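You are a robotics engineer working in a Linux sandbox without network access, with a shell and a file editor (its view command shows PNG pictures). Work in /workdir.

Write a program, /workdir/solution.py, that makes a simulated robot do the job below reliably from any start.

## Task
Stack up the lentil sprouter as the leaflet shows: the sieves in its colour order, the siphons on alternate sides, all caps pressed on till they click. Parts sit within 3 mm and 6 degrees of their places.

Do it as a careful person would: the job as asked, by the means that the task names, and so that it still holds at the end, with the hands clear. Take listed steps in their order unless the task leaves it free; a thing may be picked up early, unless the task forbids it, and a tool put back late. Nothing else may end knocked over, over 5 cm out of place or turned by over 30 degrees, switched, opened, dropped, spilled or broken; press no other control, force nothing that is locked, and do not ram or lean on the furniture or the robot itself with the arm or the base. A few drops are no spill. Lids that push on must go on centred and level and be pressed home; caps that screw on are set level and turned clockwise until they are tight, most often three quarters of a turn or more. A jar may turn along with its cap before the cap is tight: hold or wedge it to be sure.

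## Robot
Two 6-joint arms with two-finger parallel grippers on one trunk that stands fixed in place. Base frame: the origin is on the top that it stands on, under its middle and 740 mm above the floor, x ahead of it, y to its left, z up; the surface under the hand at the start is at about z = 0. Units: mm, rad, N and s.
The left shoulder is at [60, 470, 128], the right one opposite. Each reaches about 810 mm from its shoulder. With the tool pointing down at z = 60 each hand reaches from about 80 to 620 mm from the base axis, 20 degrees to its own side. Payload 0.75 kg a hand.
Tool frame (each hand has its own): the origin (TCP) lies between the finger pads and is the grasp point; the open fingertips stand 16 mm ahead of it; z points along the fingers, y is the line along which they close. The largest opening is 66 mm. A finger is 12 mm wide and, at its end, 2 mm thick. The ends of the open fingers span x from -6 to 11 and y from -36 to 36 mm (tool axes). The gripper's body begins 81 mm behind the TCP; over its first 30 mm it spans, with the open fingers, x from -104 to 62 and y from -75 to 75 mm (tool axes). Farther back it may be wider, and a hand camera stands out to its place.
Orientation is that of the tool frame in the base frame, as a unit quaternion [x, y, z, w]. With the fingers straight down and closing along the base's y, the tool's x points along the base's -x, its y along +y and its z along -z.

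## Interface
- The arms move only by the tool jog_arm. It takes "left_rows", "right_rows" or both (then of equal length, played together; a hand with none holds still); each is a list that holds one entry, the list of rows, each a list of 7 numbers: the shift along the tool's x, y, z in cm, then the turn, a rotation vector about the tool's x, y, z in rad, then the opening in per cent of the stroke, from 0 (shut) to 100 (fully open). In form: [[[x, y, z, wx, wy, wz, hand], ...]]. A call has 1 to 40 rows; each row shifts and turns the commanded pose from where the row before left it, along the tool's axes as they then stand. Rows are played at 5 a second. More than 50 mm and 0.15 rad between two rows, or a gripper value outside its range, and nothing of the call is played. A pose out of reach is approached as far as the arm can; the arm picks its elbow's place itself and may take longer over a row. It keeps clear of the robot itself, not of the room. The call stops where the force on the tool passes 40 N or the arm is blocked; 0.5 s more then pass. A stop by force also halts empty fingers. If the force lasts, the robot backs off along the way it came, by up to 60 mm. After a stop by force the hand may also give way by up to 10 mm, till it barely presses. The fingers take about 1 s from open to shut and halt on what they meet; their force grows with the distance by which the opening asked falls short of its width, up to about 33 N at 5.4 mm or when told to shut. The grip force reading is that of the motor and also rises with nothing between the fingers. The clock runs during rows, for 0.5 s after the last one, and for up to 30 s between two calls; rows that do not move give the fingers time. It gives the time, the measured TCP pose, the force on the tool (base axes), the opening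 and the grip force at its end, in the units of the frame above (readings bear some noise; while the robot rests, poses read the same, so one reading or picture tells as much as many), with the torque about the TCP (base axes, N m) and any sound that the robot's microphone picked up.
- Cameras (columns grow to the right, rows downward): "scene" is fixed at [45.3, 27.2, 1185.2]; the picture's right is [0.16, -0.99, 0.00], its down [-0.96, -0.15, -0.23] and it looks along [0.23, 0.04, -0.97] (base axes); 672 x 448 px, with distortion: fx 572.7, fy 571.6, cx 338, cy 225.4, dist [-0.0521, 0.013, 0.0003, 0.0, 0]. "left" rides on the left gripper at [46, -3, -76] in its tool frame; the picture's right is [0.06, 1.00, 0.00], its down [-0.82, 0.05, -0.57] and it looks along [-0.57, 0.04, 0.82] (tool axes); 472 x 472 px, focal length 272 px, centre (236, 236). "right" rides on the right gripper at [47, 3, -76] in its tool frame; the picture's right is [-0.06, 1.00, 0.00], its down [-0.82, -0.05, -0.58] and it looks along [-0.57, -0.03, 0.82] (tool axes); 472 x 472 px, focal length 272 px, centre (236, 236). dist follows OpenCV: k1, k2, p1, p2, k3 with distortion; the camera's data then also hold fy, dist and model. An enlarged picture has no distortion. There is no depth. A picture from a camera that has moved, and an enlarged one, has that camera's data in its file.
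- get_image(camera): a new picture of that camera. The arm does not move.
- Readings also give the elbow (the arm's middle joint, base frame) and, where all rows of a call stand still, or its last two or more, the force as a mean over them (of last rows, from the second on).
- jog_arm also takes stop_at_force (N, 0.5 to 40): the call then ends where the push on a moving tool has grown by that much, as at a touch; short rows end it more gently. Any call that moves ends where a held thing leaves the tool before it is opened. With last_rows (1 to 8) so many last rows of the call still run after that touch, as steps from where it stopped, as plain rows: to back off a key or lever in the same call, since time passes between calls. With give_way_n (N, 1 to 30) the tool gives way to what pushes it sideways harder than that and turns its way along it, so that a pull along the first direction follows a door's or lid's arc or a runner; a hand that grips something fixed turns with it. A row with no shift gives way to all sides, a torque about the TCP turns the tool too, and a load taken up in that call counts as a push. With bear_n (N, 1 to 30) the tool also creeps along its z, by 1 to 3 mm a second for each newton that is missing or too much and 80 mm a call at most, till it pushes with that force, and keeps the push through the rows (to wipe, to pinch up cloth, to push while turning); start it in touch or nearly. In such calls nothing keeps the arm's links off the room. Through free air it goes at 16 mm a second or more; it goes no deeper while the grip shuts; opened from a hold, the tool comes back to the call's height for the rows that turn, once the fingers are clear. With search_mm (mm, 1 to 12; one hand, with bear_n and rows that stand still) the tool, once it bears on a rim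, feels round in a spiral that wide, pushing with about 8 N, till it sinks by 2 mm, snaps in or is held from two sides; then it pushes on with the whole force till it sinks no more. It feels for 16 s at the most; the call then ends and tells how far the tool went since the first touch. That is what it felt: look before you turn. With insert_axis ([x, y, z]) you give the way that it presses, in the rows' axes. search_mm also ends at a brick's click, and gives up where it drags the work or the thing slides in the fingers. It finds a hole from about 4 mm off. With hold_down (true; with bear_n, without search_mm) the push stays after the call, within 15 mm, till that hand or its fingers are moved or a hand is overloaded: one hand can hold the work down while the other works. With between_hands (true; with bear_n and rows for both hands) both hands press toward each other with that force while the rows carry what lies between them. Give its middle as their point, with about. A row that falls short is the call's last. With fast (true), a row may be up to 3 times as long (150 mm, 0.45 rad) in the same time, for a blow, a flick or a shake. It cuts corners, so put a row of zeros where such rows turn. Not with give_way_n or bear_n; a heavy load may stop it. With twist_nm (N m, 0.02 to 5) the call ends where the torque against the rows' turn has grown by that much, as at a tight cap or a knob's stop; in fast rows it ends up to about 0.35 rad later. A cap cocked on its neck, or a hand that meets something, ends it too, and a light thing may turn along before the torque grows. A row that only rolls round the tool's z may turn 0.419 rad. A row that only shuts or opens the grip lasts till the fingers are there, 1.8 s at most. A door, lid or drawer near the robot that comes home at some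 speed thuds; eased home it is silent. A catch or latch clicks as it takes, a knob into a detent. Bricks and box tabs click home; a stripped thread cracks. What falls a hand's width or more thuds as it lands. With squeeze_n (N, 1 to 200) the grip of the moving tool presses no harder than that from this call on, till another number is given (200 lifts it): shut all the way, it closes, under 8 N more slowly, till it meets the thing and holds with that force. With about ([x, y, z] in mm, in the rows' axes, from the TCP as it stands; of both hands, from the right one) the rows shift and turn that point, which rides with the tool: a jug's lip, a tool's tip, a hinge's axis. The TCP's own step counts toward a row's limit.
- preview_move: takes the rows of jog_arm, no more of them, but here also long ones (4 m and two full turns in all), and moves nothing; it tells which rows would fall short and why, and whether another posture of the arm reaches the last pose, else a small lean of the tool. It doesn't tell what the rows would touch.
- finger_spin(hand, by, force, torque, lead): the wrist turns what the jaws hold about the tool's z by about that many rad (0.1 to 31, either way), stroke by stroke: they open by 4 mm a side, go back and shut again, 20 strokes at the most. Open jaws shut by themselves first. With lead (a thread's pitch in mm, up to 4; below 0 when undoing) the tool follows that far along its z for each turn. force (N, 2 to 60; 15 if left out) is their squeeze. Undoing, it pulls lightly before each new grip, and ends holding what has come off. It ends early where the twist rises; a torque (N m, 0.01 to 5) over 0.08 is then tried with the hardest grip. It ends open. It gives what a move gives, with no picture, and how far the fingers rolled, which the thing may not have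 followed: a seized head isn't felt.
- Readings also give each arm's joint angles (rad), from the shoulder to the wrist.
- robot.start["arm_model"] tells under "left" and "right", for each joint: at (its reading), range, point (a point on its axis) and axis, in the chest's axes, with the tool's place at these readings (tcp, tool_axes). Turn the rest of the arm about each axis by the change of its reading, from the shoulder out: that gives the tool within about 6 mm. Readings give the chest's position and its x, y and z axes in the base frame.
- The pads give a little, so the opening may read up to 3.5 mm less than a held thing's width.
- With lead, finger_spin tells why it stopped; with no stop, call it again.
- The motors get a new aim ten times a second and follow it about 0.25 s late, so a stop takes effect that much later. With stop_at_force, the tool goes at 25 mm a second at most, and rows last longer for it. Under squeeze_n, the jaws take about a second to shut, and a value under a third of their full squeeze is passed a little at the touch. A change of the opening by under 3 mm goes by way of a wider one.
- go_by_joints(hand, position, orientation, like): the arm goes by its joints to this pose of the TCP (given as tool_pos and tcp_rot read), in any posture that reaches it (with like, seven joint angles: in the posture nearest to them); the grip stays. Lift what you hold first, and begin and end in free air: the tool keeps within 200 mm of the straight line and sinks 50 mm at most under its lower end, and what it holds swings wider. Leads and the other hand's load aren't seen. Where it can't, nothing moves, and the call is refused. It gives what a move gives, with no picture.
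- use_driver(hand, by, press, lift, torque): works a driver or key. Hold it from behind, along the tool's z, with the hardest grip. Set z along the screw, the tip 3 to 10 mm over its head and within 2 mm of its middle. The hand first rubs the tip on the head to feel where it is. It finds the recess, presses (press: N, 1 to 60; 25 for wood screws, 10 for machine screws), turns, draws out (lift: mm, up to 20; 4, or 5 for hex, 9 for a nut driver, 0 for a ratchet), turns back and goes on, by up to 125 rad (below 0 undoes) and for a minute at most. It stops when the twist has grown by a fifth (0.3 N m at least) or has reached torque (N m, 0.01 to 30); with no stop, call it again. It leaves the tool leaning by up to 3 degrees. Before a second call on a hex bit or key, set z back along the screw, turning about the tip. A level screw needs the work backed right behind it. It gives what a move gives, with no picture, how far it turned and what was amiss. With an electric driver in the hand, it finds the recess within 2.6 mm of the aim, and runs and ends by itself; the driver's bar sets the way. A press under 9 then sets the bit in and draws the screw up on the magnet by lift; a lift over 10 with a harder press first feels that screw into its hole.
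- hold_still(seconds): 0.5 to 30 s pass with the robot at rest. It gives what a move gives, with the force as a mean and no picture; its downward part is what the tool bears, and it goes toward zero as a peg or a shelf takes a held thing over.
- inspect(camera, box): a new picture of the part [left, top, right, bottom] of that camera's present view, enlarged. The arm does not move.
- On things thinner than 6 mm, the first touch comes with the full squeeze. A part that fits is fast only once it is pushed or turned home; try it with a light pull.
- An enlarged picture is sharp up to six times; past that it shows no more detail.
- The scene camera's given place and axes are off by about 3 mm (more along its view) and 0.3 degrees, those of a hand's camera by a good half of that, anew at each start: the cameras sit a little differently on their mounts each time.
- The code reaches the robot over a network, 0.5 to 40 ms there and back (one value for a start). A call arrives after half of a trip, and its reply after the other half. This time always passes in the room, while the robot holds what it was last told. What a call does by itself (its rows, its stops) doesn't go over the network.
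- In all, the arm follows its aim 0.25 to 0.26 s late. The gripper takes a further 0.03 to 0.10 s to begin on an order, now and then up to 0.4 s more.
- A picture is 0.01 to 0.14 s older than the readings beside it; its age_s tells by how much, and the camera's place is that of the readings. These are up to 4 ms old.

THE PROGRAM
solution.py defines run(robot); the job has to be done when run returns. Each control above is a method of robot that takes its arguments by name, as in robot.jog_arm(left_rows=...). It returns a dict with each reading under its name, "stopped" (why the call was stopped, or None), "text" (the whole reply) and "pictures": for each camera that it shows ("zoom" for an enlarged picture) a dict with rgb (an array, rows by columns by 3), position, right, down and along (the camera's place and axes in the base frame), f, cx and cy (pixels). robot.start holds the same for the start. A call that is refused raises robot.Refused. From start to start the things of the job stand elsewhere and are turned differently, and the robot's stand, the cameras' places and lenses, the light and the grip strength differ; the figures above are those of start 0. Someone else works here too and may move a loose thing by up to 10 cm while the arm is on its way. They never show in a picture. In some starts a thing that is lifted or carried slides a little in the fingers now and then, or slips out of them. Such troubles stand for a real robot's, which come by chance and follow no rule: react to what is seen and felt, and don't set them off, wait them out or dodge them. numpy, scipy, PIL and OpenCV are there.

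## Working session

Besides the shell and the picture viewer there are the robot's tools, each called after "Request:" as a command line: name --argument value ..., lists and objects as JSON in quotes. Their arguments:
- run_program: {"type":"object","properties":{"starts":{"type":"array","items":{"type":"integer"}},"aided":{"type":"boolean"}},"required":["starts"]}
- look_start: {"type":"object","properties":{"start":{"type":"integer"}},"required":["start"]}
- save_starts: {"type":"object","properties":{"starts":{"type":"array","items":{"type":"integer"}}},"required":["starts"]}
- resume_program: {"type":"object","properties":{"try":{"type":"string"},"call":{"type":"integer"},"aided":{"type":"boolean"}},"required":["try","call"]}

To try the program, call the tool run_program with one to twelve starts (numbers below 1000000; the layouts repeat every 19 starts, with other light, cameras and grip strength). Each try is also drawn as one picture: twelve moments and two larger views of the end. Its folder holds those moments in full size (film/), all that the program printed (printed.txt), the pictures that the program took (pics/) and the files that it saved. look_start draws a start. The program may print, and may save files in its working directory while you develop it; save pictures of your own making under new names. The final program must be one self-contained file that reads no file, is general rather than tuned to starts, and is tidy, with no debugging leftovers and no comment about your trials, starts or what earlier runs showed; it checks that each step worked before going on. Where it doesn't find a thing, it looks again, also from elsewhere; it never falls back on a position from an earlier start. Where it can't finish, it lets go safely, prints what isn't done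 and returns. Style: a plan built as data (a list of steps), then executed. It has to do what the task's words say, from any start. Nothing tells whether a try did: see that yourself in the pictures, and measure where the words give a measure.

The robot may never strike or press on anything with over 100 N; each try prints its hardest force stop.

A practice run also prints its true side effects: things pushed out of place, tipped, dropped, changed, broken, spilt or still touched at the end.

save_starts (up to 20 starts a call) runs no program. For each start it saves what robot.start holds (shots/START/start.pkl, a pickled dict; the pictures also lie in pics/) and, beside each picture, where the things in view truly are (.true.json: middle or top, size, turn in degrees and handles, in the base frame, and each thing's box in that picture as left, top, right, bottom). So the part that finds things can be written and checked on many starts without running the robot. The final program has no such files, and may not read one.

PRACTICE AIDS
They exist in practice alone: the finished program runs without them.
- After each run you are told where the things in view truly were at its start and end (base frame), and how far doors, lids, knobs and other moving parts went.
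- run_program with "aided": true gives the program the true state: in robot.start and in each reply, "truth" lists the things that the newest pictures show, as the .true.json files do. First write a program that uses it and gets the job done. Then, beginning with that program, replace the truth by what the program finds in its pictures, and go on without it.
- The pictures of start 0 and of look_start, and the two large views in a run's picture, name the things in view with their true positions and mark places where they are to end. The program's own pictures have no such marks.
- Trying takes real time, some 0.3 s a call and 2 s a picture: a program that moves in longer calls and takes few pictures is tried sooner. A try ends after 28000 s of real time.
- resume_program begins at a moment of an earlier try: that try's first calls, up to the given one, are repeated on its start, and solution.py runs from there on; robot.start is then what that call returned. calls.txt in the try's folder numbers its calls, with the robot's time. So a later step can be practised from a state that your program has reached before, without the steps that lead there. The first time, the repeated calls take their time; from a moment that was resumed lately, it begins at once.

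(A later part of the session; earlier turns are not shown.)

```bash
cd /workdir && cat src/f_cell.py src/g_plan.py
```

```text
# ---------------------------------------------------------------- looking

class Fingertips:
    """The edges of the fingers that their own camera sees; it stands in for a Shape."""

    EDGES = (((7, 0, 15.8), (-0.9, 0, 15.8), (0, -1, 0)),
             ((-2.44, 0.15, 14.3), (-14.9, 3.6, -20.2), (0, -1, 0)),
             ((8.16, 1.98, 14.8), (12.72, 13.43, -9.2), (1, 0, 0)))

    def __init__(self, gap):
        self.gap = gap
        self.solids = self.opaque = [self]

    def outline(self, _):
        pieces = [np.array(np.broadcast_arrays(np.linspace(a, b, 16) + (0, self.gap / 2, 0),
                                               unit(np.subtract(b, a)), out)) * (1, side, 1)
                  for a, b, out in self.EDGES for side in (1, -1)]
        return np.concatenate(pieces, axis=1)

    @staticmethod
    def tint(_):
        return -unit(np.ones(3))

    @staticmethod
    def hides(points, *_):
        return np.zeros(len(points), bool)


ON_TABLE = spread((6, 6, 0.2), (0.002, 0.002, 0.1))


def slots_along_y(view, frame):
    """Above zero if a sieve's slots run along its y axis, below zero if along its x axis."""
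    ticks = np.arange(-28, 28, 0.5)
    points = apply(frame, np.dstack(np.meshgrid(ticks, ticks, [5.0])))
    hidden = ~view.sees(points.reshape(-1, 3)).reshape(points.shape[:2])
    if view.scale(frame[:3, 3]) < 1.2 or hidden.mean() > 0.35:
        return 0.0
    grey = np.log(sample(view.rgb, view.pixels(points)).mean(2) + 25)
    sharp, blurred = (cv2.GaussianBlur(grey, (0, 0), width) for width in (0.7, 1.6))
    fine = np.ma.array(sharp - blurred, mask=hidden)
    across, along = (np.ma.median(fine, axis)[hidden.mean(axis) < 0.5].std() for axis in (0, 1))
    return (across - along) / (across + along + 0.01)


def is_other_sieve(shape, found):
    """Whether the outline found for a sieve plainly has the colour of another one."""
    if shape not in SIEVES.values() or not found.support or found.colour.max() > 245:
        return False
    return SIEVES.get(colour_of(found.colour), shape) is not shape


class Cell:
    """The robot and what it has seen of the table."""

    def __init__(self, robot):
        self.robot, self.belief = robot, Belief()
        self.overview = robot.start["pictures"]["scene"]
        self.lens = Body(self.belief, camera_of(self.overview), spread(4, 0.35 * DEG))
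        self.arms = [Arm(self, "left", 1), Arm(self, "right", -1)]
        self.things = []
        self.stack = []
        self.lost = []          # things that were not, or did not stay, where they were seen
        self.clicked = False
        self.leeway = 0.0       # the share of the usual margins that moves may use up

    def allow_less_room(self):
        self.leeway = min(self.leeway + 0.45, 0.9)

    def call(self, name, **arguments):
        reply = getattr(self.robot, name)(**arguments)
        for arm in self.arms:
            arm.note(arm.tool_in(reply))
            arm.gap = reply[arm.name + "_finger_gap"]
        for sound in re.findall("snap|pop", reply.get("heard", "")):
            self.clicked = sound == "snap"
        return reply

    def all_of(self, shape):
        return [thing for thing in self.things if thing.shape is shape]

    def view_from(self, arm):
        view = View(self.robot.get_image(camera=arm.name)["pictures"][arm.name], arm.lens)
        view.balls = arm.other.balls(arm.other.joints, arm.other.gap)
        if arm.lens.merit < 3 and arm.gap > STROKE - 2:
            tips = Body(self.belief, np.eye(4), spread(0.05, 0.001), arm, Fingertips(arm.gap))
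            arm.lens.merit += self.measure(view, tips).support
        for side in (1, -1):
            pixels = view.pixels(apply(arm.frame, (FINGER + (0, arm.gap / 2, 0)) * (1, side, 1)))
            cv2.fillConvexPoly(view.blocked, cv2.convexHull(np.round(pixels).astype(np.int32)), 1)
        return view

    def zoom(self, point, scale):
        """The scene camera's view round a point, with about scale pixels to a millimetre."""
        whole = View(self.overview, self.lens)
        size = np.array(whole.blocked.shape[::-1])
        half = size / 2 * np.clip(whole.scale(point) / scale, 1 / 6, 1)
        aside = whole.pixels(point) - whole.centre
        bent = 1 + self.overview.get("dist", [0])[0] * min(norm(aside / whole.focal), 1) ** 2
        middle = np.clip(whole.centre + aside * bent, half, size - half)
        box = np.r_[middle - half, middle + half].round(1).tolist()
        view = View(self.robot.inspect(camera="scene", box=box)["pictures"]["zoom"], self.lens)
        view.balls = np.vstack([arm.balls(arm.joints, arm.gap) for arm in self.arms])
        return view

    def tiles(self):
        """Enlarged views that together show as much of the table as the scene camera can."""
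        spots = np.array(list(itertools.product(*[spaced(low + 60, high - 60, 40)
                                                  for low, high in TABLE], [20])))
        whole = View(self.overview, self.lens)
        spots = spots[whole.shows(whole.pixels(spots), 20)]
        while len(spots):
            pixels = whole.pixels(spots)
            inner = np.outer([whole.scale(spot) for spot in spots], (250, 150))
            within = (abs(pixels[:, None] - pixels) < inner[:, None]).all(2)
            best = (within.sum(1) * within[:, pixels.sum(1).argmin()]).argmax()
            yield self.zoom(spots[best], 1.1)
            spots = spots[~within[best]]

    def covers(self, view, frame, but=None):
        """The things that may stand between the camera and a pose."""
        ray = unit(view.eye - frame[:3, 3])
        return [(thing.shape.screens, thing.frame) for thing in self.things if thing is not but
                and norm(np.cross(thing.place - frame[:3, 3], ray)) < 1.8 * thing.shape.girth + 90]

    def share_in_sight(self, view, thing):
        return contour(view, thing.shape, thing.frame, self.covers(view, thing.frame, thing))[3]

    def sight(self, view, thing, slack=0.0):
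        """Looks for a thing near its expected pose; slack is a further doubt of that pose."""
        doubt = self.belief.between(thing, view.lens)[1] + spread(0.2, 0.15 * DEG) + slack
        view.camera = view.lens.frame
        self.claim_rims(view, but=thing)
        found = locate(view, thing.shape, thing.frame, doubt, self.covers(view, thing.frame, thing))
        return Fit(thing.frame) if thing in self.loose() and is_other_sieve(thing.shape, found) else found

    def claim_rims(self, view, but):
        """Marks the bright rims of the topmost and of a held tray, which other outlines cling to."""
        view.claimed[:] = 0
        for tray in self.all_of(TRAY):
            if tray is not but and (tray.hand or tray in self.carriers()[-1:]):
                for pixel in np.round(view.pixels(contour(view, TRAY, tray.frame)[0])).astype(int):
                    cv2.circle(view.claimed, pixel.tolist(), 2, 0.7, -1)

    def measure(self, view, thing, enough=0.55):
        """Learns from a thing's outline if enough of it shows where it is expected."""
        found = self.sight(view, thing)
        if found.support > enough:
            trust = found.support ** 2
            self.belief.absorb(self.belief.between(thing, view.lens)[0], offset(found.pose, thing.frame),
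                               trust * found.information, trust * found.pull)
            view.camera = view.lens.frame
        return found

    def track(self, view, things, slack):
        """Measures the first of things that may, all as one, have moved by about slack."""
        thing = things[0]
        turn = twice(thing.hand.frame) if thing.hand else np.eye(6)
        still = self.sight(view, thing).support
        if still < 0.9 and thing.shape.girth * view.scale(thing.place) > 16 \
                and self.sight(view, thing, turn @ slack @ turn.T).support > max(still + 0.1, 0.6):
            trace("moved", thing.shape.name, still)
            self.belief.loosen(things, slack)
            self.measure(view, thing)
        return self.review(view, [thing]).get(thing, Fit(thing.frame))

    def tell_ends_apart(self, view, thing, found):
        """Turns a thing's pose round if its marks match better that way."""
        turn = flat(0, 0, 0, thing.shape.period)
        if thing.shape in SIEVES.values():
            evidence = slots_along_y(view, found.pose)
        else:
            other = found.pose @ turn
            evidence = found.share * (found.detail - fit(
                view, thing.shape, other, spread(0.3, 0.3 * DEG), (), other, 1).detail)
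        thing.facing += evidence * view.scale(thing.place) ** 2
        if thing.facing < 0:
            thing.local, thing.facing = thing.local @ turn, -thing.facing

    def review(self, view, things=None):
        """Measures these things, or all that the picture should show well; returns the fits."""
        shares = {thing: view.sees(apply(thing.frame, thing.shape.skin)).mean()
                  for thing in things or self.loose() + self.carriers()[-1:]}
        fits = {}
        for thing in sorted(shares, key=lambda thing: -shares[thing] * len(thing.shape.skin)):
            if shares[thing] > (0 if things else 0.6) and view.scale(thing.place) > 0.5:
                fits[thing] = found = self.measure(view, thing, 0.5 if things else 0.7)
                if found.support > 0.7 and thing.shape.period and thing in self.loose():
                    self.tell_ends_apart(view, thing, found)
        return fits

    def take_stock(self, view):
        """Forgets the loose things that the picture shows to be gone, and looks for missing ones."""
        fits = self.review(view)
        for thing in self.loose():
            if thing in fits and fits[thing].support < 0.5 and self.share_in_sight(view, thing) > 0.7:
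                self.forget(thing)
        self.discover([view])
        show("stock")

    def forget(self, thing):
        trace("forget", thing.shape.name, thing.place)
        thing.pass_to(None)
        self.things.remove(thing)
        self.lost.append(thing)

    def lost_at(self, shape):
        return [thing.place for thing in self.lost if thing.shape is shape]

    def carriers(self):
        """The parts of the stack on which others are set, from the bottom up."""
        return [thing for thing in self.stack if thing.shape in (PAN, TRAY, LID)]

    def loose(self):
        return [thing for thing in self.things
                if thing.shape is not LEAFLET and not thing.hand and thing not in self.stack]

    def missing(self):
        return [shape for shape, count in PARTS.items() if len(self.all_of(shape)) < count]

    def ruled_out(self, shape, frame):
        """Whether something else stands there, or such a part was twice seen there in vain."""
        place, parts = frame[:3, 3], [(thing.shape, thing.frame) for thing in self.loose() + self.stack]
        crowded = any(norm(at[:2, 3] - place[:2]) < 0.7 * (other.girth + shape.girth) + margin
                      for others, margin in ((parts, 0), (FIXTURES, 20)) for other, at in others)
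        inside = any((abs(apply(inv(at), place)) < other.skin.max(0))[:2].all() for other, at in parts)
        return crowded or inside or sum(norm(lost - place) < 25 for lost in self.lost_at(shape)) > 1

    def sightings(self, view, shape, guesses):
        """The merit and the pose, relative to the camera, of each guess that proves right."""
        for guess in guesses:
            rates = lever(guess[:3, 3] - view.eye) @ view.lens.rates()
            found = locate(view, shape, guess, ON_TABLE / 3 + rates @ self.belief.doubt @ rates.T,
                           self.covers(view, guess))
            merit = found.support * found.share ** 0.4
            part_of_another = shape.colour == "green" and found.overrun > 0.15
            if merit > shape.likeness and colour_of(found.colour) == shape.colour and not part_of_another:
                yield merit, inv(view.camera) @ found.pose

    def discover(self, views, height=0.0):
        """Looks all over these pictures for the parts that are missing."""
        sightings = []
        for view, shape in itertools.product(views, self.missing()):
            view.camera = view.lens.frame
            guesses = [guess for guess in likely_places(view, shape, PARTS[shape] + 4, height)
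                       if not self.ruled_out(shape, guess) and view.scale(guess[:3, 3]) > 0.6]
            sightings += [(*sighting, view, shape) for sighting in self.sightings(view, shape, guesses)]
        for _, seen, view, shape in sorted(sightings, key=lambda sighting: -sighting[0]):
            view.camera = view.lens.frame
            frame = view.camera @ seen
            ray = frame[:3, 3] - view.eye
            frame = flat(*(view.eye + ray * (height - view.eye[2]) / ray[2]), yaw_of(frame))
            if shape in self.missing() and not self.ruled_out(shape, frame):
                self.add(view, shape, frame, ON_TABLE)

    def add(self, view, shape, frame, doubt):
        self.things.append(Body(self.belief, frame, doubt, shape=shape))
        self.review(view, self.things[-1:])
        trace("add", shape.name, frame[:3, 3])

    def discover_leaflet(self, view):
        """The leaflet leans back somewhere along the far side of the table."""
        facing_robot = flat(0, 0, 0, -90 * DEG) @ pose(turn=rot((60 * DEG, 0, 0)))
        doubt = spread((50, 110, 3), np.array([0.3, 1, 6]) * DEG)
        found = locate(view, LEAFLET, shifted(facing_robot, (TABLE[0][1] - 110, 60, 140)), doubt)
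        if found.support > 0.6 and found.share > 0.35:
            self.add(view, LEAFLET, found.pose, spread(4, DEG))


def read_panel(view, frame, level):
    """A sieve's colour and whether its siphon is on the right; None if that is unclear.

    The leaflet has three rows of five panels, and every second one from the third on adds a
    sieve: it shows in the panel's list of parts and again in the drawing.
    """
    row, column = divmod(2 + 2 * level, 5)
    points = apply(frame, np.dstack(np.meshgrid(80 * column - 200 + np.arange(80),
                                                117.6 - 86.4 * row - np.arange(44), [0])))
    panel = hue_of(sample(view.rgb, view.pixels(points)))
    panel -= np.median(panel, axis=(0, 1))
    listed, drawing = panel[3:14, 33:52].reshape(-1, 2), panel[22:]
    hue = listed[np.argsort(-norm(listed, axis=1))[:30]].mean(0)
    drawn = (norm(drawing, axis=2) > norm(hue) / 2) & (unit(drawing) @ unit(hue) > 0.93)
    if norm(hue) < 0.13 or drawn.sum() < 40 or not view.sees(points[::4, 10:71:4].reshape(-1, 3)).all():
        return None
    colour = max(SIEVES, key=lambda name: hue @ unit(np.subtract(COLOURS[name][0], COLOURS["white"][0])))
    return colour, np.median(np.nonzero(drawn)[1]) < 40


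# ---------------------------------------------------------------- grasps and ways

PAD = np.array([2.5, 0.0, 9.0])
LEANS = np.arange(-48, 49, 8) * DEG
LIFT = 65.0                         # the length of the straight way to and from a grasp
TAKING, LETTING_GO = 17.0, 7.0      # how much wider than a thing the fingers then open
AWKWARD = 9.0                       # the cost of a route at which a detour is considered


def walls(cell):
    """The table stands in a corner; its walls may begin just beyond the outermost things."""
    far, left = np.max([(740, 610), *[thing.place[:2] + thing.shape.girth + 60 for thing in cell.things
                                      if thing.shape is not LEAFLET]], axis=0)
    return [(WALL, flat(far + 1000, 0)), (WALL, flat(0, left + 1000)), (WALL, flat(0, -1680))]


class Obstacles:
    """What an arm must keep clear of."""

    def __init__(self, arm, without=(), extra=(), leeway=0.0):
        bodies = [TABLE_TOP, *FIXTURES, *walls(arm.cell), *extra]
        bodies += [(thing.shape, thing.frame) for thing in arm.cell.things
                   if thing.hand is not arm and thing not in without]
        self.hulls = np.vstack([shape.hull for shape, _ in bodies]).T[..., None]
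        self.backs = np.array([inv(frame) for shape, frame in bodies for _ in shape.hull])
        self.arm, self.leeway = arm, max(leeway, arm.cell.leeway)

    def room(self, balls):
        """The free distance round each ball."""
        x, y, z = (self.backs[:, :3, :3] @ balls[:, :3].T + self.backs[:, :3, 3:]).transpose(1, 0, 2)
        centre, _, long, wide, inner, bottom, outer, top = self.hulls
        dx, dy = abs(x - centre) - long, abs(y) - wide
        radius = np.hypot(np.maximum(dx, 0), np.maximum(dy, 0)) + np.minimum(np.maximum(dx, dy), 0)
        aside = np.maximum(radius - outer, np.where(inner > FILLED, inner - radius, FILLED))
        above = np.maximum(z - top, bottom - z)
        apart = np.hypot(np.maximum(aside, 0), np.maximum(above, 0))
        return (apart + np.minimum(np.maximum(aside, above), 0)).min(0) - balls[:, 3]

    def cost(self, tool, gap, away):
        """How awkward it is to come to a tool pose from that far away; infinite if impossible."""
        arm, gap = self.arm, min(gap, STROKE)
        ends = np.array([arm.joints_for(tool), arm.joints_for(shifted(tool, away))])
        slack = np.minimum(ends - LOWEST, HIGHEST - ends).min(0)
        if slack.min() < -0.1 * self.leeway or np.ptp(ends, axis=0).max() > 1.2 + self.leeway:
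            return np.inf
        balls = np.vstack([arm.balls(joints, gap) for joints in ends])
        spare = (self.room(balls) / (1.5 + 0.25 * balls[:, 3])).min()
        if spare < 1 - self.leeway:
            return np.inf
        drawbacks = np.exp([*-slack / (0.1, 0.1, 0.25, 0.1, 0.1, 0.1),
                            1 - arm.off_own_foot(ends[0], gap) / 6,
                            *[-(norm(ends - joints, axis=1).min() / 0.35) ** 2 for joints in arm.balked]])
        return 3 / spare ** 2 + 3 * drawbacks.sum() + 0.05 * ends[0, 5] ** 2

    def best_grasps(self, frame, options, away, spare):
        """For each family the cost and its cheapest grasp at frame, the fingers open by spare."""
        best = {}
        for grasp in options:
            cost = self.cost(frame @ grasp.tool, grasp.width + spare, away)
            if cost < best.get(grasp.family, [np.inf])[0]:
                best[grasp.family] = cost, grasp
        return best

    def takes(self, frame, options):
        return self.best_grasps(frame, options, self.arm.way_up(frame[:3, 3]) * LIFT, TAKING)


@dataclass(eq=False)
class Grasp:
    tool: np.ndarray        # in the thing's frame
    width: float
    family: tuple           # grasps of one family differ only by a symmetry of the thing
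    cost: float


@cache
def grasps(shape, from_below=False):
    if shape is TRAY:
        holds = [((x, y, 30), 3, turn + half, cost) for side in (1, -1) for half in (0, 180)
                 for x, y, turn, cost in ((0, side * 41.1, 0, 0), (25, side * 41.1, 0, 0.8),
                                          (-25, side * 41.1, 0, 0.8), (side * 58.6, 0, 90, 0.5))]
    elif shape is LID:
        holds = [((HANDLE_X, 0, 22), width, turn + half, cost) for half in (0, 180)
                 for width, turn, cost in ((13.5, 90, 0), (35, 0, 1.5))]
    elif shape is FUNNEL:
        holds = [((0, 0, 6), 50, 0, 0) if from_below else ((0, 0, 39.5), 12, 0, 0)]
    elif shape in (CAP, VENT):
        holds = [((0, 0, 13 if shape is CAP else 11.5), 2 * shape.girth, 0, 0)]
    else:
        holds = [((0, 0, 16.5), 12, turn, 0) for turn in range(0, 180, 20)]
    upright = np.eye(4) if from_below else DOWN
    return [Grasp(way @ flat(*point, turn * DEG) @ upright @ pose(turn=rot((0, -lean, 0))) @ pose(-PAD),
                  width, (index, lean), cost + ((lean + 4 * DEG) / (26 * DEG)) ** 2)
            for index, (point, width, turn, cost) in enumerate(holds)
            for way in shape.turns for lean in LEANS]


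@dataclass
class Route:
    """One arm's share in bringing a thing somewhere."""

    cost: float = np.inf
    arm: Arm = None
    grasp: Grasp = None
    target: np.ndarray = None


def cheapest(routes):
    return min(routes, key=lambda route: route.cost, default=Route())


def joined(arm, takes, puts, target):
    """The best route that takes a thing with one of takes and leaves it with one of puts."""
    return cheapest([Route(grasp.cost + cost + puts[family][0], arm, grasp, target)
                     for family, (cost, grasp) in takes.items() if family in puts])


def direct_route(cell, thing, source, target, rise, extra=()):
    routes, options = [], grasps(thing.shape, target[2, 2] < 0)
    for arm in cell.arms:
        obstacles = Obstacles(arm, [thing], extra)
        puts = obstacles.best_grasps(target, options, UP * rise, LETTING_GO)
        fitting = [grasp for grasp in options if grasp.family in puts]
        routes.append(joined(arm, obstacles.takes(source, fitting), puts, target))
    return cheapest(routes)


def free_poses(cell, thing):
    """Poses for a thing on free parts of the table, those handiest for both arms first."""
    spots = np.array(list(itertools.product(range(120, 480, 20), range(-400, 401, 20))), float)
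    room = np.full(len(spots), 60.0)
    for shape, frame in FIXTURES + [(t.shape, t.frame) for t in cell.things if t is not thing]:
        apart = norm(spots[:, None] - apply(frame, shape.skin)[:, :2], axis=2).min(1)
        room = np.minimum(room, apart - norm(thing.shape.skin[:, :2], axis=1).max())
        room[norm(spots - frame[:2, 3], axis=1) < shape.girth] = 0
    reach = np.max([norm(spots - arm.shoulder[:2], axis=1) for arm in cell.arms], axis=0)
    from_stack = norm(spots - cell.stack[0].place[:2], axis=1)
    chosen = []
    for index in np.argsort(reach - 2 * room - np.minimum(from_stack, 200)):
        if room[index] > 10 and all(norm(spots[index] - spot) > 70 for spot in chosen):
            chosen.append(spots[index])
    yaws = yaw_of(cell.stack[0].frame) + np.arange(0, 2 * np.pi / thing.shape.ways, np.pi / 2)
    return [flat(*spot, 0, yaw) for spot in chosen for yaw in yaws]


def relay_route(cell, thing, target, rise):
    """The best route to a free place from which the thing can then be taken to target."""
    best = Route()
    for stop in free_poses(cell, thing):
        route = direct_route(cell, thing, thing.frame, stop, LIFT)
        if route.cost < best.cost:
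            route.cost += direct_route(cell, thing, stop, target, rise).cost
            best = cheapest([best, route])
        if best.cost < AWKWARD:
            break
    return best


def between_balls(some, others):
    return (norm(some[:, None, :3] - others[:, :3], axis=2) - some[:, 3:] - others[:, 3]).min()


def hand_over_routes(giver, thing, takes, target, rise):
    """The giver's and the taker's routes that turn a thing over between their hands.

    takes holds the giver's possible grasps; the taker comes from the thing's other end.
    """
    taker, from_below = giver.other, target[2, 2] < 0
    giving, taking = Obstacles(giver, [thing]), Obstacles(taker, [thing])
    puts = taking.best_grasps(target, grasps(thing.shape, from_below), UP * rise, LETTING_GO)
    given = [grasp for grasp in grasps(thing.shape, not from_below) if grasp.family in takes]
    taken = [grasp for grasp in grasps(thing.shape, from_below) if grasp.family in puts]
    toward_giver = np.array([0, giver.side, 0])
    turn = rot((np.pi / 2 * giver.side * (-1 if from_below else 1), 0, 0))
    pairs = [(Route(), Route())]
    for place in itertools.product((170, 230), (-50, 0, 50), (300, 380, 460)):
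        meeting = pose(place, turn)
        gives = giving.best_grasps(meeting, given, toward_giver * LIFT, TAKING)
        first = joined(giver, takes, gives, meeting)
        second = joined(taker, taking.best_grasps(meeting, taken, -toward_giver * LIFT, TAKING), puts, target)
        if first.arm and second.arm:
            hands = [arm.balls(arm.joints_for(meeting @ grasp.tool), STROKE)
                     for arm, grasp in ((giver, gives[first.grasp.family][1]), (taker, second.grasp))]
            if between_balls(*[balls[balls[:, 3] > 15] for balls in hands]) > 40:
                pairs.append((first, second))
    return min(pairs, key=lambda pair: pair[0].cost + pair[1].cost)


def lookouts(arm, sights, busy, slant):
    """Two postures from which an arm's camera sees each group of points in sights.

    They look past the busy balls, about slant off the upright and as nearly crosswise as can be.
    """
    obstacles, points = Obstacles(arm), np.vstack(sights)
    middle = (points.min(0) + points.max(0)) / 2
    toward = np.arctan2(*(middle - arm.shoulder)[1::-1])
    camera_to_tool = pose(turn=rot((0, 20 * DEG, 0))) @ pose(-arm.mount[:3, 3])
    best = {}
    for bearing, flatter, farther, roll in itertools.product(
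            np.arange(-90, 91, 15) * DEG, (0, 10, -10, 20), (0, 45, 110), (0, 50, -50, 100, -100)):
        tool = flat(*middle, toward + bearing) @ pose(turn=rot((0, -slant - flatter * DEG, 0))) \
            @ DOWN @ flat(0, 0, -200 - farther, roll * DEG) @ camera_to_tool
        cost, so_far = (flatter / 11) ** 2 + farther / 40, best.get(bearing, [np.inf])[0]
        if cost > so_far or (cost := cost + obstacles.cost(tool, STROKE, 0 * UP)) >= so_far:
            continue
        joints, eye = arm.joints_for(tool), apply(tool, arm.mount[:3, 3])
        cost += sum(4 * behind_balls(busy[0], sight, eye).mean() for sight in sights)
        if cost < so_far and between_balls(arm.balls(joints, STROKE), np.vstack(busy)) > 30:
            best[bearing] = cost, joints
    if not best:
        raise Trouble(f"the {arm.name} hand has no place to look from")
    pair = min(itertools.combinations_with_replacement(best, 2),
               key=lambda two: best[two[0]][0] + best[two[1]][0] + 8 * np.cos(two[0] - two[1]) ** 2)
    trace("lookouts", [(round(b / DEG), round(best[b][0], 1)) for b in pair])
    return [best[bearing][1] for bearing in sorted(pair, key=lambda bearing: -best[bearing][0])]


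def detours(arm, goal):
    """Postures by way of which an arm might get to goal: drawn in, raised or strewn about."""
    vias = []
    for joints in (arm.joints, goal):
        tool = arm.tool_at(joints)
        inward = unit((arm.shoulder - tool[:3, 3]) * (1, 1, 0))
        beside = [arm.joints_for(shifted(tool, inward * back + UP * up))
                  for back in (0, 50, 120, 220) for up in (0, 40, 100, 170, 240) if back or up]
        vias += [via for via in beside if abs(via - joints).max() < 2]
    strewn = np.random.default_rng(0).normal((0, -0.2, 0.1, 0, 0, 0), 0.3, (30, 6))
    return np.clip([*vias, *np.linspace(arm.joints, goal, 30) + strewn], LOWEST, HIGHEST)


def way_to(arm, goal):
    """Joint waypoints that bring an arm and its load to goal, clear of everything."""
    obstacles, fence = Obstacles(arm), arm.other.balls(arm.other.joints, arm.other.gap)
    load = apply(arm.load.local, arm.load.shape.skin) if arm.load else np.zeros((0, 3))

    def room(joints):
        balls = np.vstack([arm.balls(joints, max(arm.gap, arm.opening)),
                           np.c_[apply(arm.tool_at(joints), load), np.zeros(len(load))]])
        return min(obstacles.room(balls).min(), between_balls(balls, fence))

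    def free(joints):
        return room(joints) > min(22 - 16 * obstacles.leeway,
                                  *[spare - 3 + 40 * abs(joints - end).max() for end, spare in ends])

    @cache
    def clear(a, b):
        count = int((abs(nodes[b] - nodes[a]) * (25, 25, 25, 12, 12, 7)).max()) + 2
        return all(map(free, np.linspace(nodes[a], nodes[b], count)))

    ends = [(joints, room(joints)) for joints in (arm.joints, goal)]
    nodes = np.array([arm.joints, goal, *filter(free, detours(arm, goal))])
    lengths = norm((nodes[:, None] - nodes) * (2, 2, 2, 1, 1, 0.3), axis=2) + 0.2
    for _ in range(600):
        left, onward = dijkstra(lengths, indices=1, return_predecessors=True)
        if left[0] == np.inf:
            break
        way = [0]
        while way[-1] != 1 and clear(way[-1], onward[way[-1]]):
            way.append(onward[way[-1]])
        if way[-1] == 1:
            return list(nodes[way[1:]])
        lengths[onward[way[-1]], way[-1]] = np.inf
    arm.cell.allow_less_room()
    raise Trouble(f"there is no clear way for the {arm.name} arm")
```

```bash
cd /workdir && cat src/h_skills.py src/i_job.py
```

```text
# ---------------------------------------------------------------- finding things

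# Postures, in the terms of Arm.posture.
HOME = (0, 260, 300)
FIRST_LOOKS = ((40, 400, 250, 0, 0), (55, 500, 280, 20, 0), (60, 380, 200, 0, 90), (20, 430, 230, 10, -70))
SEARCH = [(bearing, radius, 270, (radius - 380) / 7)
          for radius, bearings in ((260, (10, 75)), (330, (85, 45, 0)), (410, (0, 40, 75)),
                                   (490, (68, 35, 0)), (560, (5, 30, 60)))
          for bearing in bearings]
PUSHED = spread((7, 7, 0), (0, 0, 6 * DEG))     # how far a resting thing may have been nudged
SLIP = 1.5, 4 * DEG, 4.0                        # how far a held one may slide, swivel and sink


def travel(arm, joints):
    arm.get_in_step()
    arm.follow(way_to(arm, joints))


def go_home(arm):
    if abs(arm.joints - arm.posture(*HOME)).max() > 0.1:
        travel(arm, arm.posture(*HOME))


def look_from(arm, joints):
    arm.opening = STROKE
    travel(arm, joints)
    return arm.cell.view_from(arm)


def hand_views(stations):
    """A picture from each (arm, posture) that is free to be taken up."""
    for arm, posture in stations:
        joints = arm.posture(*posture)
        if not arm.load and Obstacles(arm).room(arm.balls(joints, STROKE)).min() > 30:
            go_home(arm.other)
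            yield look_from(arm, joints)


def views_round(cell, place):
    """Pictures of the whole table, beginning with those that show place."""
    def distance(station):
        arm, posture = station
        return norm(apply(arm.tool_at(arm.posture(*posture)), UP * posture[2])[:2] - place[:2])

    stations = sorted(itertools.product(cell.arms, SEARCH), key=distance)
    yield from hand_views(stations[:3])
    for arm in cell.arms:
        go_home(arm)
    yield from cell.tiles()
    yield from hand_views(stations[3:])


def survey(cell):
    """Finds all the parts; seeing them from several places also calibrates the arms."""
    cell.discover(list(cell.tiles()))
    for view in hand_views(itertools.product(cell.arms, FIRST_LOOKS)):
        cell.take_stock(view)
    views = hand_views(itertools.product(cell.arms[::-1], SEARCH))
    while cell.missing() and (view := next(views, None)):
        cell.take_stock(view)
    pan = find(cell, PAN)[0]
    if np.sin(yaw_of(pan.frame)) > 0:
        pan.local = pan.local @ flat(0, 0, 0, np.pi)
    pan.merit = 1.0
    cell.stack.append(pan)


def search(cell, shapes):
    """Looks round, first where one was last seen, till no part of these shapes is missing."""
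    views = views_round(cell, [np.mean(TABLE, axis=1), *cell.lost_at(shapes[0])][-1])
    while set(shapes) & set(cell.missing()) and (view := next(views, None)):
        cell.take_stock(view)


def find(cell, shape):
    """The loose parts of that shape.

    If there seems to be none, it may have been taken for another part, so all are sought anew.
    """
    def found():
        return [thing for thing in cell.loose() if thing.shape is shape]

    search(cell, [shape])
    if not found():
        for thing in cell.loose():
            cell.forget(thing)
        cell.lost.clear()
        search(cell, list(PARTS))
    if not found():
        raise Trouble(f"no {shape.name} is to be seen")
    return found()


def find_stack(cell):
    """Finds the stack by its topmost carrier after it has been moved."""
    stack, base = cell.stack, cell.carriers()[-1]
    cell.things, cell.stack = [thing for thing in cell.things if thing not in stack], []
    try:
        for view in views_round(cell, base.place):
            guesses = [guess for guess in likely_places(view, base.shape, 3, base.place[2])
                       if norm(guess[:3, 3] - base.place) < 160]
            for _, seen in cell.sightings(view, base.shape, guesses):
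                frame = view.camera @ seen
                turn = wrap(yaw_of(frame) - yaw_of(base.frame), np.pi)
                move = flat(*frame[:2, 3], 0, turn) @ flat(*-base.place[:2])
                for thing in stack:
                    thing.local = move @ thing.local
                cell.belief.loosen(stack, PUSHED)
                base.merit = cell.measure(view, base).support
                return
        raise Trouble("the stack is not to be seen")
    finally:
        cell.things, cell.stack = cell.things + stack, stack


def study_leaflet(cell):
    """From the bottom up, each sieve's colour and whether its siphon is on the right."""
    def place():
        return np.array([(TABLE[0][1] - 100, 100, 130), *[seen.place for seen in cell.all_of(LEAFLET)]][-1])

    def stations():
        for arm, aside in itertools.product(cell.arms, (-90, 90, -220, 220)):
            x, y, _ = place() + (0, aside, 0) - arm.shoulder
            yield arm, (-arm.side * np.arctan2(y, x) / DEG, np.clip(np.hypot(x, y) - 280, 340, 490), 380, 38)

    def views():
        yield cell.zoom(place(), 0.7)
        yield cell.zoom(place(), 1.0)
        for view in hand_views(stations()):
            yield view
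            yield cell.zoom(place(), 0.9)

    for arm in cell.arms:
        go_home(arm)
    levels = [None] * len(SIEVES)
    for view in views():
        if not cell.all_of(LEAFLET):
            cell.discover_leaflet(view)
        for leaflet in cell.all_of(LEAFLET):
            found = cell.sight(view, leaflet)
            if found.support > 0.5:
                levels = [read_panel(view, found.pose, level) or old for level, old in enumerate(levels)]
        if all(levels):
            colours, sides = zip(*levels)
            if len(set(colours)) == len(SIEVES) and np.diff(sides).all():
                return levels
    raise Trouble("the leaflet could not be read")


# ---------------------------------------------------------------- handling things

def settle(arm, tool, within, tries=4):
    """Steers the pads to within (sideways, upright) millimetres of a pose."""
    for left in reversed(range(tries)):
        arm.move(tool, pace=8)
        miss = apply(tool, PAD) - apply(arm.frame, PAD)
        trace("settle", miss)
        if norm(miss[:2]) < within[0] and abs(miss[2]) < within[1]:
            break
        if left == 2 and norm(miss) > 3.5:
            arm.lose_step()
            arm.get_in_step()


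def play_between_pads(thing, shift, turn, drop=0.0):
    """The doubt of a held thing's pose if it can slide, sink and swivel between the pads."""
    doubt, down = spread((shift, 0.3, shift), (DEG, turn, DEG)), thing.hand.frame[2, :3]
    doubt[:3, :3] += np.outer(down, down) * drop ** 2
    if thing.shape in SIEVES.values():
        doubt[3:, 3:] += np.outer(thing.local[:3, 2], thing.local[:3, 2]) * (turn + DEG) ** 2
    spin = lever(thing.local[:3, 3] - PAD)
    return spin @ doubt @ spin.T


def attach(arm, thing, grasp):
    """The shut pads have centred the thing and squared it up."""
    thing.pass_to(arm)
    closing, axis = np.array([0.0, 1.0, 0.0]), thing.local[:3, 2]
    across = (thing.local @ grasp.tool)[:3, 1] if thing.shape.ways == 1 else closing - axis * axis[1]
    point = apply(thing.local @ grasp.tool, PAD)
    thing.local = pose(point * (1, 0, 1), rot(np.cross(across, closing))) @ shifted(thing.local, -point)
    arm.cell.belief.fade(thing.slot, 0, play_between_pads(thing, 0.8, 1.2 * DEG))
    arm.load, arm.grasp = thing, grasp


def close_on(arm, thing, grasp, away):
    """Comes up to a thing from the direction away, looking as it goes, and grips it."""
    cell, name = arm.cell, thing.shape.name

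    def before(distance):
        return shifted(thing.frame @ grasp.tool, away * distance)

    def check(enough):
        expected, view = thing.frame, cell.view_from(arm)
        found = check_hold(thing.hand, view) if thing.hand else cell.track(view, [thing], PUSHED)
        show("take")
        if found.support < enough:
            if not thing.hand:
                cell.forget(thing)
            raise Trouble(f"the {name} is not where it was seen")
        if norm(apply(inv(expected) @ thing.frame, thing.shape.skin) - thing.shape.skin, axis=1).max() > 20:
            raise Trouble(f"the {name} lies otherwise than it seemed to")

    arm.opening = min(grasp.width + 2 * TAKING, STROKE)
    travel(arm, arm.joints_for(before(LIFT)))
    check(0.62)
    arm.opening = min(grasp.width + TAKING, STROKE)
    arm.move(before(26))
    check(0.5)
    settle(arm, before(0), (1.5, 2))
    arm.grip(0)
    trace("gap", arm.gap)
    if not max(grasp.width - 3.5, 1) < arm.gap < grasp.width + 1.5:
        arm.balked.append(arm.joints_for(before(0)))
        arm.grip(min(arm.gap + TAKING, STROKE))
        raise Trouble(f"the fingers did not close on the {name}")
    attach(arm, thing, grasp)


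def take(thing, route):
    arm, away = route.arm, route.arm.way_up(thing.place)
    go_home(arm.other)
    close_on(arm, thing, route.grasp, away)
    arm.move(shifted(arm.frame, away * LIFT), pace=16)
    check_grip(arm)


def check_grip(arm):
    if arm.load and arm.gap < 0.4 * arm.grasp.width:
        thing, arm.load = arm.load, None
        arm.cell.forget(thing)
        raise Trouble(f"the {thing.shape.name} slipped out of the fingers")


def check_hold(arm, view):
    """Makes sure that a thing is still held, and sees whether it has slid."""
    check_grip(arm)
    return arm.cell.track(view, [arm.load], play_between_pads(arm.load, *SLIP))


def look_at_load(arm):
    """Checks the hold with the hand's own camera, which sees too little of a tray for that."""
    check_grip(arm)
    if arm.load.shape is not TRAY:
        check_hold(arm, arm.cell.view_from(arm))
        show("own")


def line_up(arm, target, away):
    """The tool pose at which the held thing, turned as suits the arm best, is at target."""
    thing, obstacles = arm.load, Obstacles(arm, leeway=0.7)
    options = [thing.local @ turn for turn in thing.shape.turns]
    costs = [obstacles.cost(target @ inv(local), arm.gap + LETTING_GO, away) for local in options]
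    if min(costs) == np.inf:
        raise Trouble(f"the {thing.shape.name} cannot be brought to its place as it is held")
    thing.local = options[np.argmin(costs)]
    return target @ inv(thing.local)


def let_go(arm, away):
    """Opens the fingers, widely where there is room, and draws them back."""
    thing, obstacles = arm.load, Obstacles(arm, [arm.load])
    if thing.hand is arm:
        thing.pass_to(None)
    arm.load = None
    openings = np.minimum(arm.gap + LETTING_GO + np.arange(1, 14, 3), STROKE)
    arm.grip(max((gap for gap in openings if obstacles.room(arm.balls(arm.joints, gap)).min() > 3),
                 default=openings[0]))
    arm.move(shifted(arm.frame, away))


def hand_over(meeting, route):
    """The other arm brings its load to the pose meeting, where the route's arm takes it."""
    giver = route.arm.other
    away = np.array([0.0, giver.side, 0.0])
    travel(giver, giver.joints_for(line_up(giver, meeting, away * LIFT)))
    look_at_load(giver)
    close_on(route.arm, giver.load, route.grasp, -away)
    let_go(giver, away * LIFT)
    check_grip(route.arm)


def set_down(arm, target):
    thing = arm.load
    travel(arm, arm.joints_for(shifted(line_up(arm, target, UP * LIFT), UP * LIFT)))
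    look_at_load(arm)
    arm.move(shifted(target @ inv(thing.local), UP * 12))
    settle(arm, shifted(target @ inv(thing.local), -UP), (6, 1.5), tries=2)
    let_go(arm, UP * LIFT)
    thing.local = flat(*thing.place[:2], 0, yaw_of(thing.frame))
    arm.cell.belief.fade(thing.slot, 0, ON_TABLE / 4)


def put_aside(arm):
    """Sets whatever an arm holds down on a free part of the table, the way up that it stands."""
    thing = arm.load
    for thing.local, target in itertools.product((thing.local, inv(arm.grasp.tool)),
                                                 free_poses(arm.cell, thing)):
        if thing.local[2, 2] > 0:
            giving, taking = hand_over_routes(arm, thing, {arm.grasp.family: (0, arm.grasp)}, target, LIFT)
            if taking.arm:
                hand_over(giving.target, taking)
                return set_down(taking.arm, target)
        elif any(Obstacles(arm).cost(target @ inv(thing.local @ turn), arm.gap + TAKING, UP * LIFT)
                 < np.inf for turn in thing.shape.turns):
            return set_down(arm, target)
    raise Trouble(f"there is no place to set the {thing.shape.name} down")


def choose(cell, step):
    """Of like parts the one that will be hardest to bring once the stack is tall."""
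    things = find(cell, step.shape)
    highest = max(things, key=lambda thing: thing.place[2])
    if len(things) == 1 or highest.place[2] > RIM / 2:
        return highest
    base = cell.carriers()[-1].frame
    to_come = [(TRAY, shifted(base, UP * (RIM - FOOT) * level)) for level in range(1, len(things))]
    last = to_come[-1][1] @ flat(0, 0, 0, np.pi * len(to_come))

    def regret(thing):
        now = direct_route(cell, thing, thing.frame, base @ step.seat, step.rise).cost
        later = direct_route(cell, thing, thing.frame, last @ step.seat, step.rise, to_come).cost
        return min(later, 30) - min(now, 12) - norm(thing.place[:2] - base[:2, 3]) / 200

    return max(things, key=regret)


def fetch(cell, step):
    """Gets the step's part into a hand that can fit it; returns that arm."""
    thing, target = choose(cell, step), cell.carriers()[-1].frame @ step.seat
    if target[2, 2] < 0 < thing.frame[2, 2]:
        takes = {arm: Obstacles(arm, [thing]).takes(thing.frame, grasps(thing.shape)) for arm in cell.arms}
        route, taking = min((hand_over_routes(arm, thing, takes[arm], target, step.rise) for arm in takes),
                            key=lambda pair: pair[0].cost + pair[1].cost)
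        trace("hand over", route.cost, taking.cost, route.arm and (route.arm.name, route.grasp.family, taking.grasp.family, route.target[:3, 3]))
        if route.arm:
            take(thing, route)
            hand_over(route.target, taking)
            return taking.arm
    else:
        route = direct_route(cell, thing, thing.frame, target, step.rise)
        trace("route", thing.shape.name, thing.place, route.cost, route.arm and (route.arm.name, route.grasp.family))
        if route.cost > AWKWARD and (relay := relay_route(cell, thing, target, step.rise)).cost < route.cost:
            trace("relay", relay.cost, relay.arm.name, relay.target[:3, 3])
            take(thing, relay)
            set_down(relay.arm, relay.target)
            route = direct_route(cell, thing, thing.frame, target, step.rise)
        if route.arm:
            take(thing, route)
            return route.arm
    if cell.leeway > 0.5:
        cell.forget(thing)
    cell.allow_less_room()
    raise Trouble(f"no arm can bring the {thing.shape.name} to its place")


# ---------------------------------------------------------------- fitting a part

SEEN = 0.45     # the support of its outline below which the stack counts as lost from sight
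SEAT_PLAY = spread((0.7, 0.7, 0.2), (0.15 * DEG, 0.15 * DEG, 0.6 * DEG))


@dataclass
class Step:
    what: str
    shape: Shape
    seat: np.ndarray            # the part's pose on the pan, tray or lid that carries it
    entry: float                # the height over the seat at which the part can first touch
    clicks: bool = False
    slant: float = 48 * DEG     # how far from upright it is best watched
    lead_in: float = 0.0        # how far along x from its seat it is best put into the tray
    drop: float = -0.5          # how far over its seat it is let go; below zero it is leant on

    @property
    def rise(self):
        return self.entry + 22


def likeliest_aside(failures):
    """Where a part should go in, if it has not at these places beside its supposed seat."""
    grid = np.array(list(itertools.product(*[np.arange(-4, 4.1, 0.5)] * 2, [0])))
    chance = np.exp(-np.hypot(norm(grid, axis=1), 1))
    for failure in failures:
        chance *= 1 - 0.8 * np.exp(-(norm(grid - failure, axis=1) / 1.8) ** 2)
    return grid[chance.argmax()]


class Fitting:
    """One arm fits the part that it holds while the other hand's camera watches."""

    TRIES = 8

    def __init__(self, arm, step):
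        self.arm, self.step, self.cell = arm, step, arm.cell
        self.thing, self.base, self.pan = arm.load, arm.cell.carriers()[-1], arm.cell.stack[0]
        self.lookouts, self.aside = [], np.zeros(3)

    @property
    def target(self):
        return self.base.frame @ self.step.seat

    @property
    def clicked(self):
        return self.step.clicks and self.cell.clicked

    def over(self, height):
        lead_in = self.step.lead_in * (height > 2 * FOOT)
        return shifted(self.target @ flat(lead_in, 0) @ inv(self.thing.local), UP * height + self.aside)

    def misfit(self):
        """The part's way aside from its seat, and how far its highest point is above it."""
        skin = self.thing.shape.skin
        gaps = apply(self.thing.frame, skin) - apply(self.target, skin)
        trace("misfit", offset(self.thing.frame, self.target) / (1, 1, 1, DEG, DEG, DEG), gaps[:, 2].max().round(1), truth_of(self.thing, self.base))
        return gaps.mean(0) * (1, 1, 0), gaps[:, 2].max()

    def is_within(self, height):
        beside, above = self.misfit()
        return norm(beside) < 6 and above < height

    def check_base(self, view, slack):
        stack = sorted(self.cell.stack, key=lambda thing: thing is not self.base)
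        found = self.cell.track(view, stack, slack)
        if self.cell.share_in_sight(view, self.base) > 0.4:
            self.base.merit = found.support
            if found.support < SEEN:
                show("nobase")
                raise Trouble("the stack is not where it was seen")
        if self.base is not self.pan and self.cell.share_in_sight(view, self.pan) > 0.15:
            self.cell.measure(view, self.pan, 0.65)

    def allow_for_jolt(self):
        """A touch may have shifted the stack, and made it lean within the play of its trays."""
        self.cell.belief.loosen(self.cell.stack, PUSHED / 50)
        if self.base is not self.pan:
            self.cell.belief.loosen(self.cell.stack[1:], PUSHED / 50)

    def change_lookout(self):
        self.lookouts.reverse()
        return look_from(self.arm.other, self.lookouts[-1])

    def look(self, view):
        """Measures the part in free air, and its carrier."""
        self.check_base(view, PUSHED / 16)
        check_hold(self.arm, view)
        show("look")
        trace("", self.misfit()[1])

    def look_in_touch(self):
        """Measures the part while it may be pushed askew in the fingers."""
        self.cell.belief.loosen([self.thing], play_between_pads(self.thing, 0.7, 2 * DEG))
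        look_at_load(self.arm)
        check_hold(self.arm, self.cell.view_from(self.arm.other))
        show("touch")

    def bring(self):
        arm, step = self.arm, self.step
        if arm.side * (arm.frame[1, 3] - self.base.place[1]) < -40:
            go_home(arm)
        line_up(arm, self.target, UP * step.rise)
        postures = [arm.joints_for(self.over(height)) for height in (step.entry + 10, 0, step.rise + 30)]
        busy = [arm.balls(joints, arm.gap) for joints in (*postures, arm.joints)]
        sights = [apply(shifted(self.target, UP * (step.entry + 10)), self.thing.shape.skin),
                  apply(self.base.frame, self.base.shape.solids[0].rings[0][::9])]
        self.lookouts = lookouts(arm.other, sights, busy, step.slant)
        self.allow_for_jolt()
        self.check_base(self.change_lookout(), PUSHED)
        show("base")
        travel(arm, arm.joints_for(self.over(step.rise)))

    def aim(self):
        """Brings the part to just above where it goes in, watched from two sides."""
        arm = self.arm
        look_at_load(arm)
        self.look(self.cell.view_from(arm.other))
        if Obstacles(arm, leeway=0.9).cost(self.over(0), arm.gap, 0 * UP) == np.inf:
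            raise Trouble(f"the {self.thing.shape.name} has slid too far in the fingers")
        arm.move(self.over(self.step.entry + 10))
        self.look(self.change_lookout())
        settle(arm, self.over(self.step.entry + 3), (1, 3))

    def sink(self):
        """Lowers the part until it rests; tells whether it has gone into its seat."""
        if self.step.lead_in:
            self.arm.move(self.over(self.step.entry - 9), pace=3)
            self.look_in_touch()
            if self.misfit()[1] > self.step.entry - 3:
                return False
            settle(self.arm, self.over(FOOT + 4), (1.5, 3), tries=2)
        for _ in range(2):
            if not self.is_within(self.step.drop + 2):
                self.arm.move(self.over(self.step.drop - 1), pace=3)
            if self.clicked:
                return True
        self.look_in_touch()
        return self.is_within(0.65 * FOOT)

    def press(self, force):
        """Bears straight down with that force, then eases off."""
        arm = self.arm
        reply = arm.play([arm.told(arm.aim)] * 10, bear_n=force, insert_axis=(-arm.frame[2, :3]).tolist())
        trace("press", force, reply.get("heard"), reply[arm.name + "_force"])
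        arm.get_in_step()
        arm.move(arm.frame)

    def press_with_fingertips(self):
        """Pushes on the top of a cap that stands on its peg, until it is heard to click."""
        arm, top = self.arm, self.thing.shape.skin[:, 2].max()
        tip = (PAD[0] - np.clip(20 * arm.frame[2, 0], -4, 4), 0, FINGER[0, 2])
        ready = shifted(arm.frame, apply(self.target, UP * (top + 3)) - apply(arm.frame, tip))
        clear = arm.frame
        arm.grip(0)
        for force in (12, 18, 26):
            if not self.clicked:
                settle(arm, ready, (1, 2))
                self.press(force)
                arm.move(shifted(arm.frame, UP * 10))
        arm.move(clear)

    def straighten(self):
        """Steers the seated part to its place over the pan, so that the trays' play does not add up.

        A sieve lies loose and cannot draw its tray along, so it goes to the middle of its bed.
        """
        self.aside = (self.pan.place - self.base.place) * (1, 1, 0) * (not self.step.lead_in)
        trace("lean", -self.aside, self.misfit()[0] - self.aside)
        if norm(self.misfit()[0] - self.aside) > 1:
            settle(self.arm, self.over(self.step.drop), (0.8, 3), tries=2)
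            self.cell.belief.loosen(self.cell.stack[1:] or [self.pan], PUSHED / 25)
            self.cell.belief.tie(self.thing, self.base, self.step.seat, spread((1.2, 1.2, 9), 9 * DEG))

    def check_seat(self):
        """Makes sure that the part, free of the fingers, sits in its seat."""
        for look in (lambda: self.cell.view_from(self.arm.other), self.change_lookout):
            self.cell.belief.loosen([self.thing], spread((1.5, 1.5, 2), 2 * DEG))
            self.cell.review(look(), [self.thing])
            show("end")
            if self.is_within(0.6 * FOOT):
                return
        raise Trouble(f"the {self.thing.shape.name} does not sit level in its place")

    def release(self):
        """Presses the part home if it is a cap, and lets go of it."""
        if self.step.clicks and not self.clicked:
            self.press(14)
        self.straighten()
        let_go(self.arm, UP * (self.step.entry + 25))
        if self.step.clicks and not self.clicked:
            self.press_with_fingertips()
        if not self.clicked:
            self.check_seat()
            if self.step.clicks:
                raise Trouble(f"the {self.thing.shape.name} was not heard to click")
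        self.allow_for_jolt()
        self.cell.belief.tie(self.thing, self.base, self.step.seat, SEAT_PLAY)
        self.thing.merit = 1.0
        self.cell.stack.append(self.thing)

    def carry_out(self):
        self.bring()
        failures, self.cell.clicked = [], False
        while len(failures) < self.TRIES:
            self.aim()
            if self.sink():
                return self.release()
            beside, above = self.misfit()
            failures.append(beside)
            self.aside = likeliest_aside(failures)
            trace("RETRY", self.aside)
            self.arm.move(shifted(self.arm.frame, UP * max(self.step.entry + 16 - above, 10)))
            self.allow_for_jolt()
            self.cell.belief.loosen([self.thing], play_between_pads(self.thing, 0.7, 2 * DEG))
        raise Trouble(f"the {self.thing.shape.name} would not go into its place")


# ---------------------------------------------------------------- the job

ATTEMPTS = 7


def make_plan(levels):
    """The leaflet's steps. The pan's x axis points to the robot's right, a tray's to its siphon."""
    plan, facing_right = [], True
    for level, (colour, on_right) in enumerate(levels, 1):
        turn = 0 if on_right == facing_right else np.pi
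        plan += [
            Step(f"tray {level}", TRAY, flat(0, 0, RIM - FOOT, turn), FOOT),
            Step(f"{colour} sieve", SIEVES[colour], flat(BED_X, 0, FLOOR), RIM - FLOOR,
                 lead_in=3, drop=2),
            Step(f"siphon cap {level}", CAP, flat(SIPHON_X, 0, FLOOR), SIPHON_TOP - FLOOR, clicks=True)]
        facing_right = on_right
    return plan + [
        Step("lid", LID, flat(0, 0, RIM - FOOT), FOOT),
        Step("funnel", FUNNEL, flat(COLLAR_X, 0, COLLAR_TOP + FUNNEL_NECK) @ DOWN,
             FUNNEL_TIP - FUNNEL_NECK, slant=62 * DEG),
        Step("vent cap", VENT, flat(VENT_X, 0, LID_TOP), VENT_TOP - LID_TOP, clicks=True)]


def draw_back(arm):
    """Gets a hand out from among the things after its work was broken off."""
    balls = arm.balls(arm.joints, arm.gap)
    if between_balls(balls, arm.other.balls(arm.other.joints, arm.other.gap)) < 30 and not arm.load:
        arm.move(shifted(arm.frame, (0, arm.side * LIFT, 0)))
    elif Obstacles(arm).room(balls).min() < 25:
        for away in np.outer((50, 30, 15), arm.way_up(arm.frame[:3, 3])):
            if arm.joints_for(shifted(arm.frame, away))[2] > LOWEST[2] - 0.1:
                arm.move(shifted(arm.frame, away))
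                break


def clear_hands(cell):
    """Leaves both hands empty and in free air."""
    for arm in cell.arms:
        if arm.load and arm.gap < 0.4 * arm.grasp.width:
            cell.forget(arm.load)
            arm.load = None
        draw_back(arm)
    if cell.stack and cell.carriers()[-1].merit < SEEN:
        find_stack(cell)
    for arm in cell.arms:
        if arm.load:
            go_home(arm.other)
            put_aside(arm)


def persist(cell, action, *arguments):
    """Does an action, clearing up and starting it afresh whenever it runs into trouble."""
    for attempt in range(1, ATTEMPTS + 1):
        try:
            if attempt > 1:
                clear_hands(cell)
            return action(cell, *arguments)
        except (Trouble, cell.robot.Refused, np.linalg.LinAlgError) as trouble:
            trace("TROUBLE", trouble)
            if attempt == ATTEMPTS:
                raise Trouble(trouble) from trouble


def do_step(cell, step):
    Fitting(fetch(cell, step), step).carry_out()
    cell.leeway = 0.0
    for arm in cell.arms:
        arm.balked.clear()


def withdraw(cell):
    clear_hands(cell)
    for arm in cell.arms:
        go_home(arm)


def run(robot):
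    cell, plan = Cell(robot), None
    try:
        plan = make_plan(persist(cell, study_leaflet))
        persist(cell, survey)
        while plan:
            persist(cell, do_step, plan[0])
            del plan[0]
        print("The sprouter is stacked up.")
    except Trouble as trouble:
        undone = ", ".join(step.what for step in plan) if plan else "the whole stack"
        print(f"Stopped, as {trouble}. Not done: {undone}.")
    try:
        persist(cell, withdraw)
    except Trouble as trouble:
        print(f"The hands are not clear, as {trouble}.")
```

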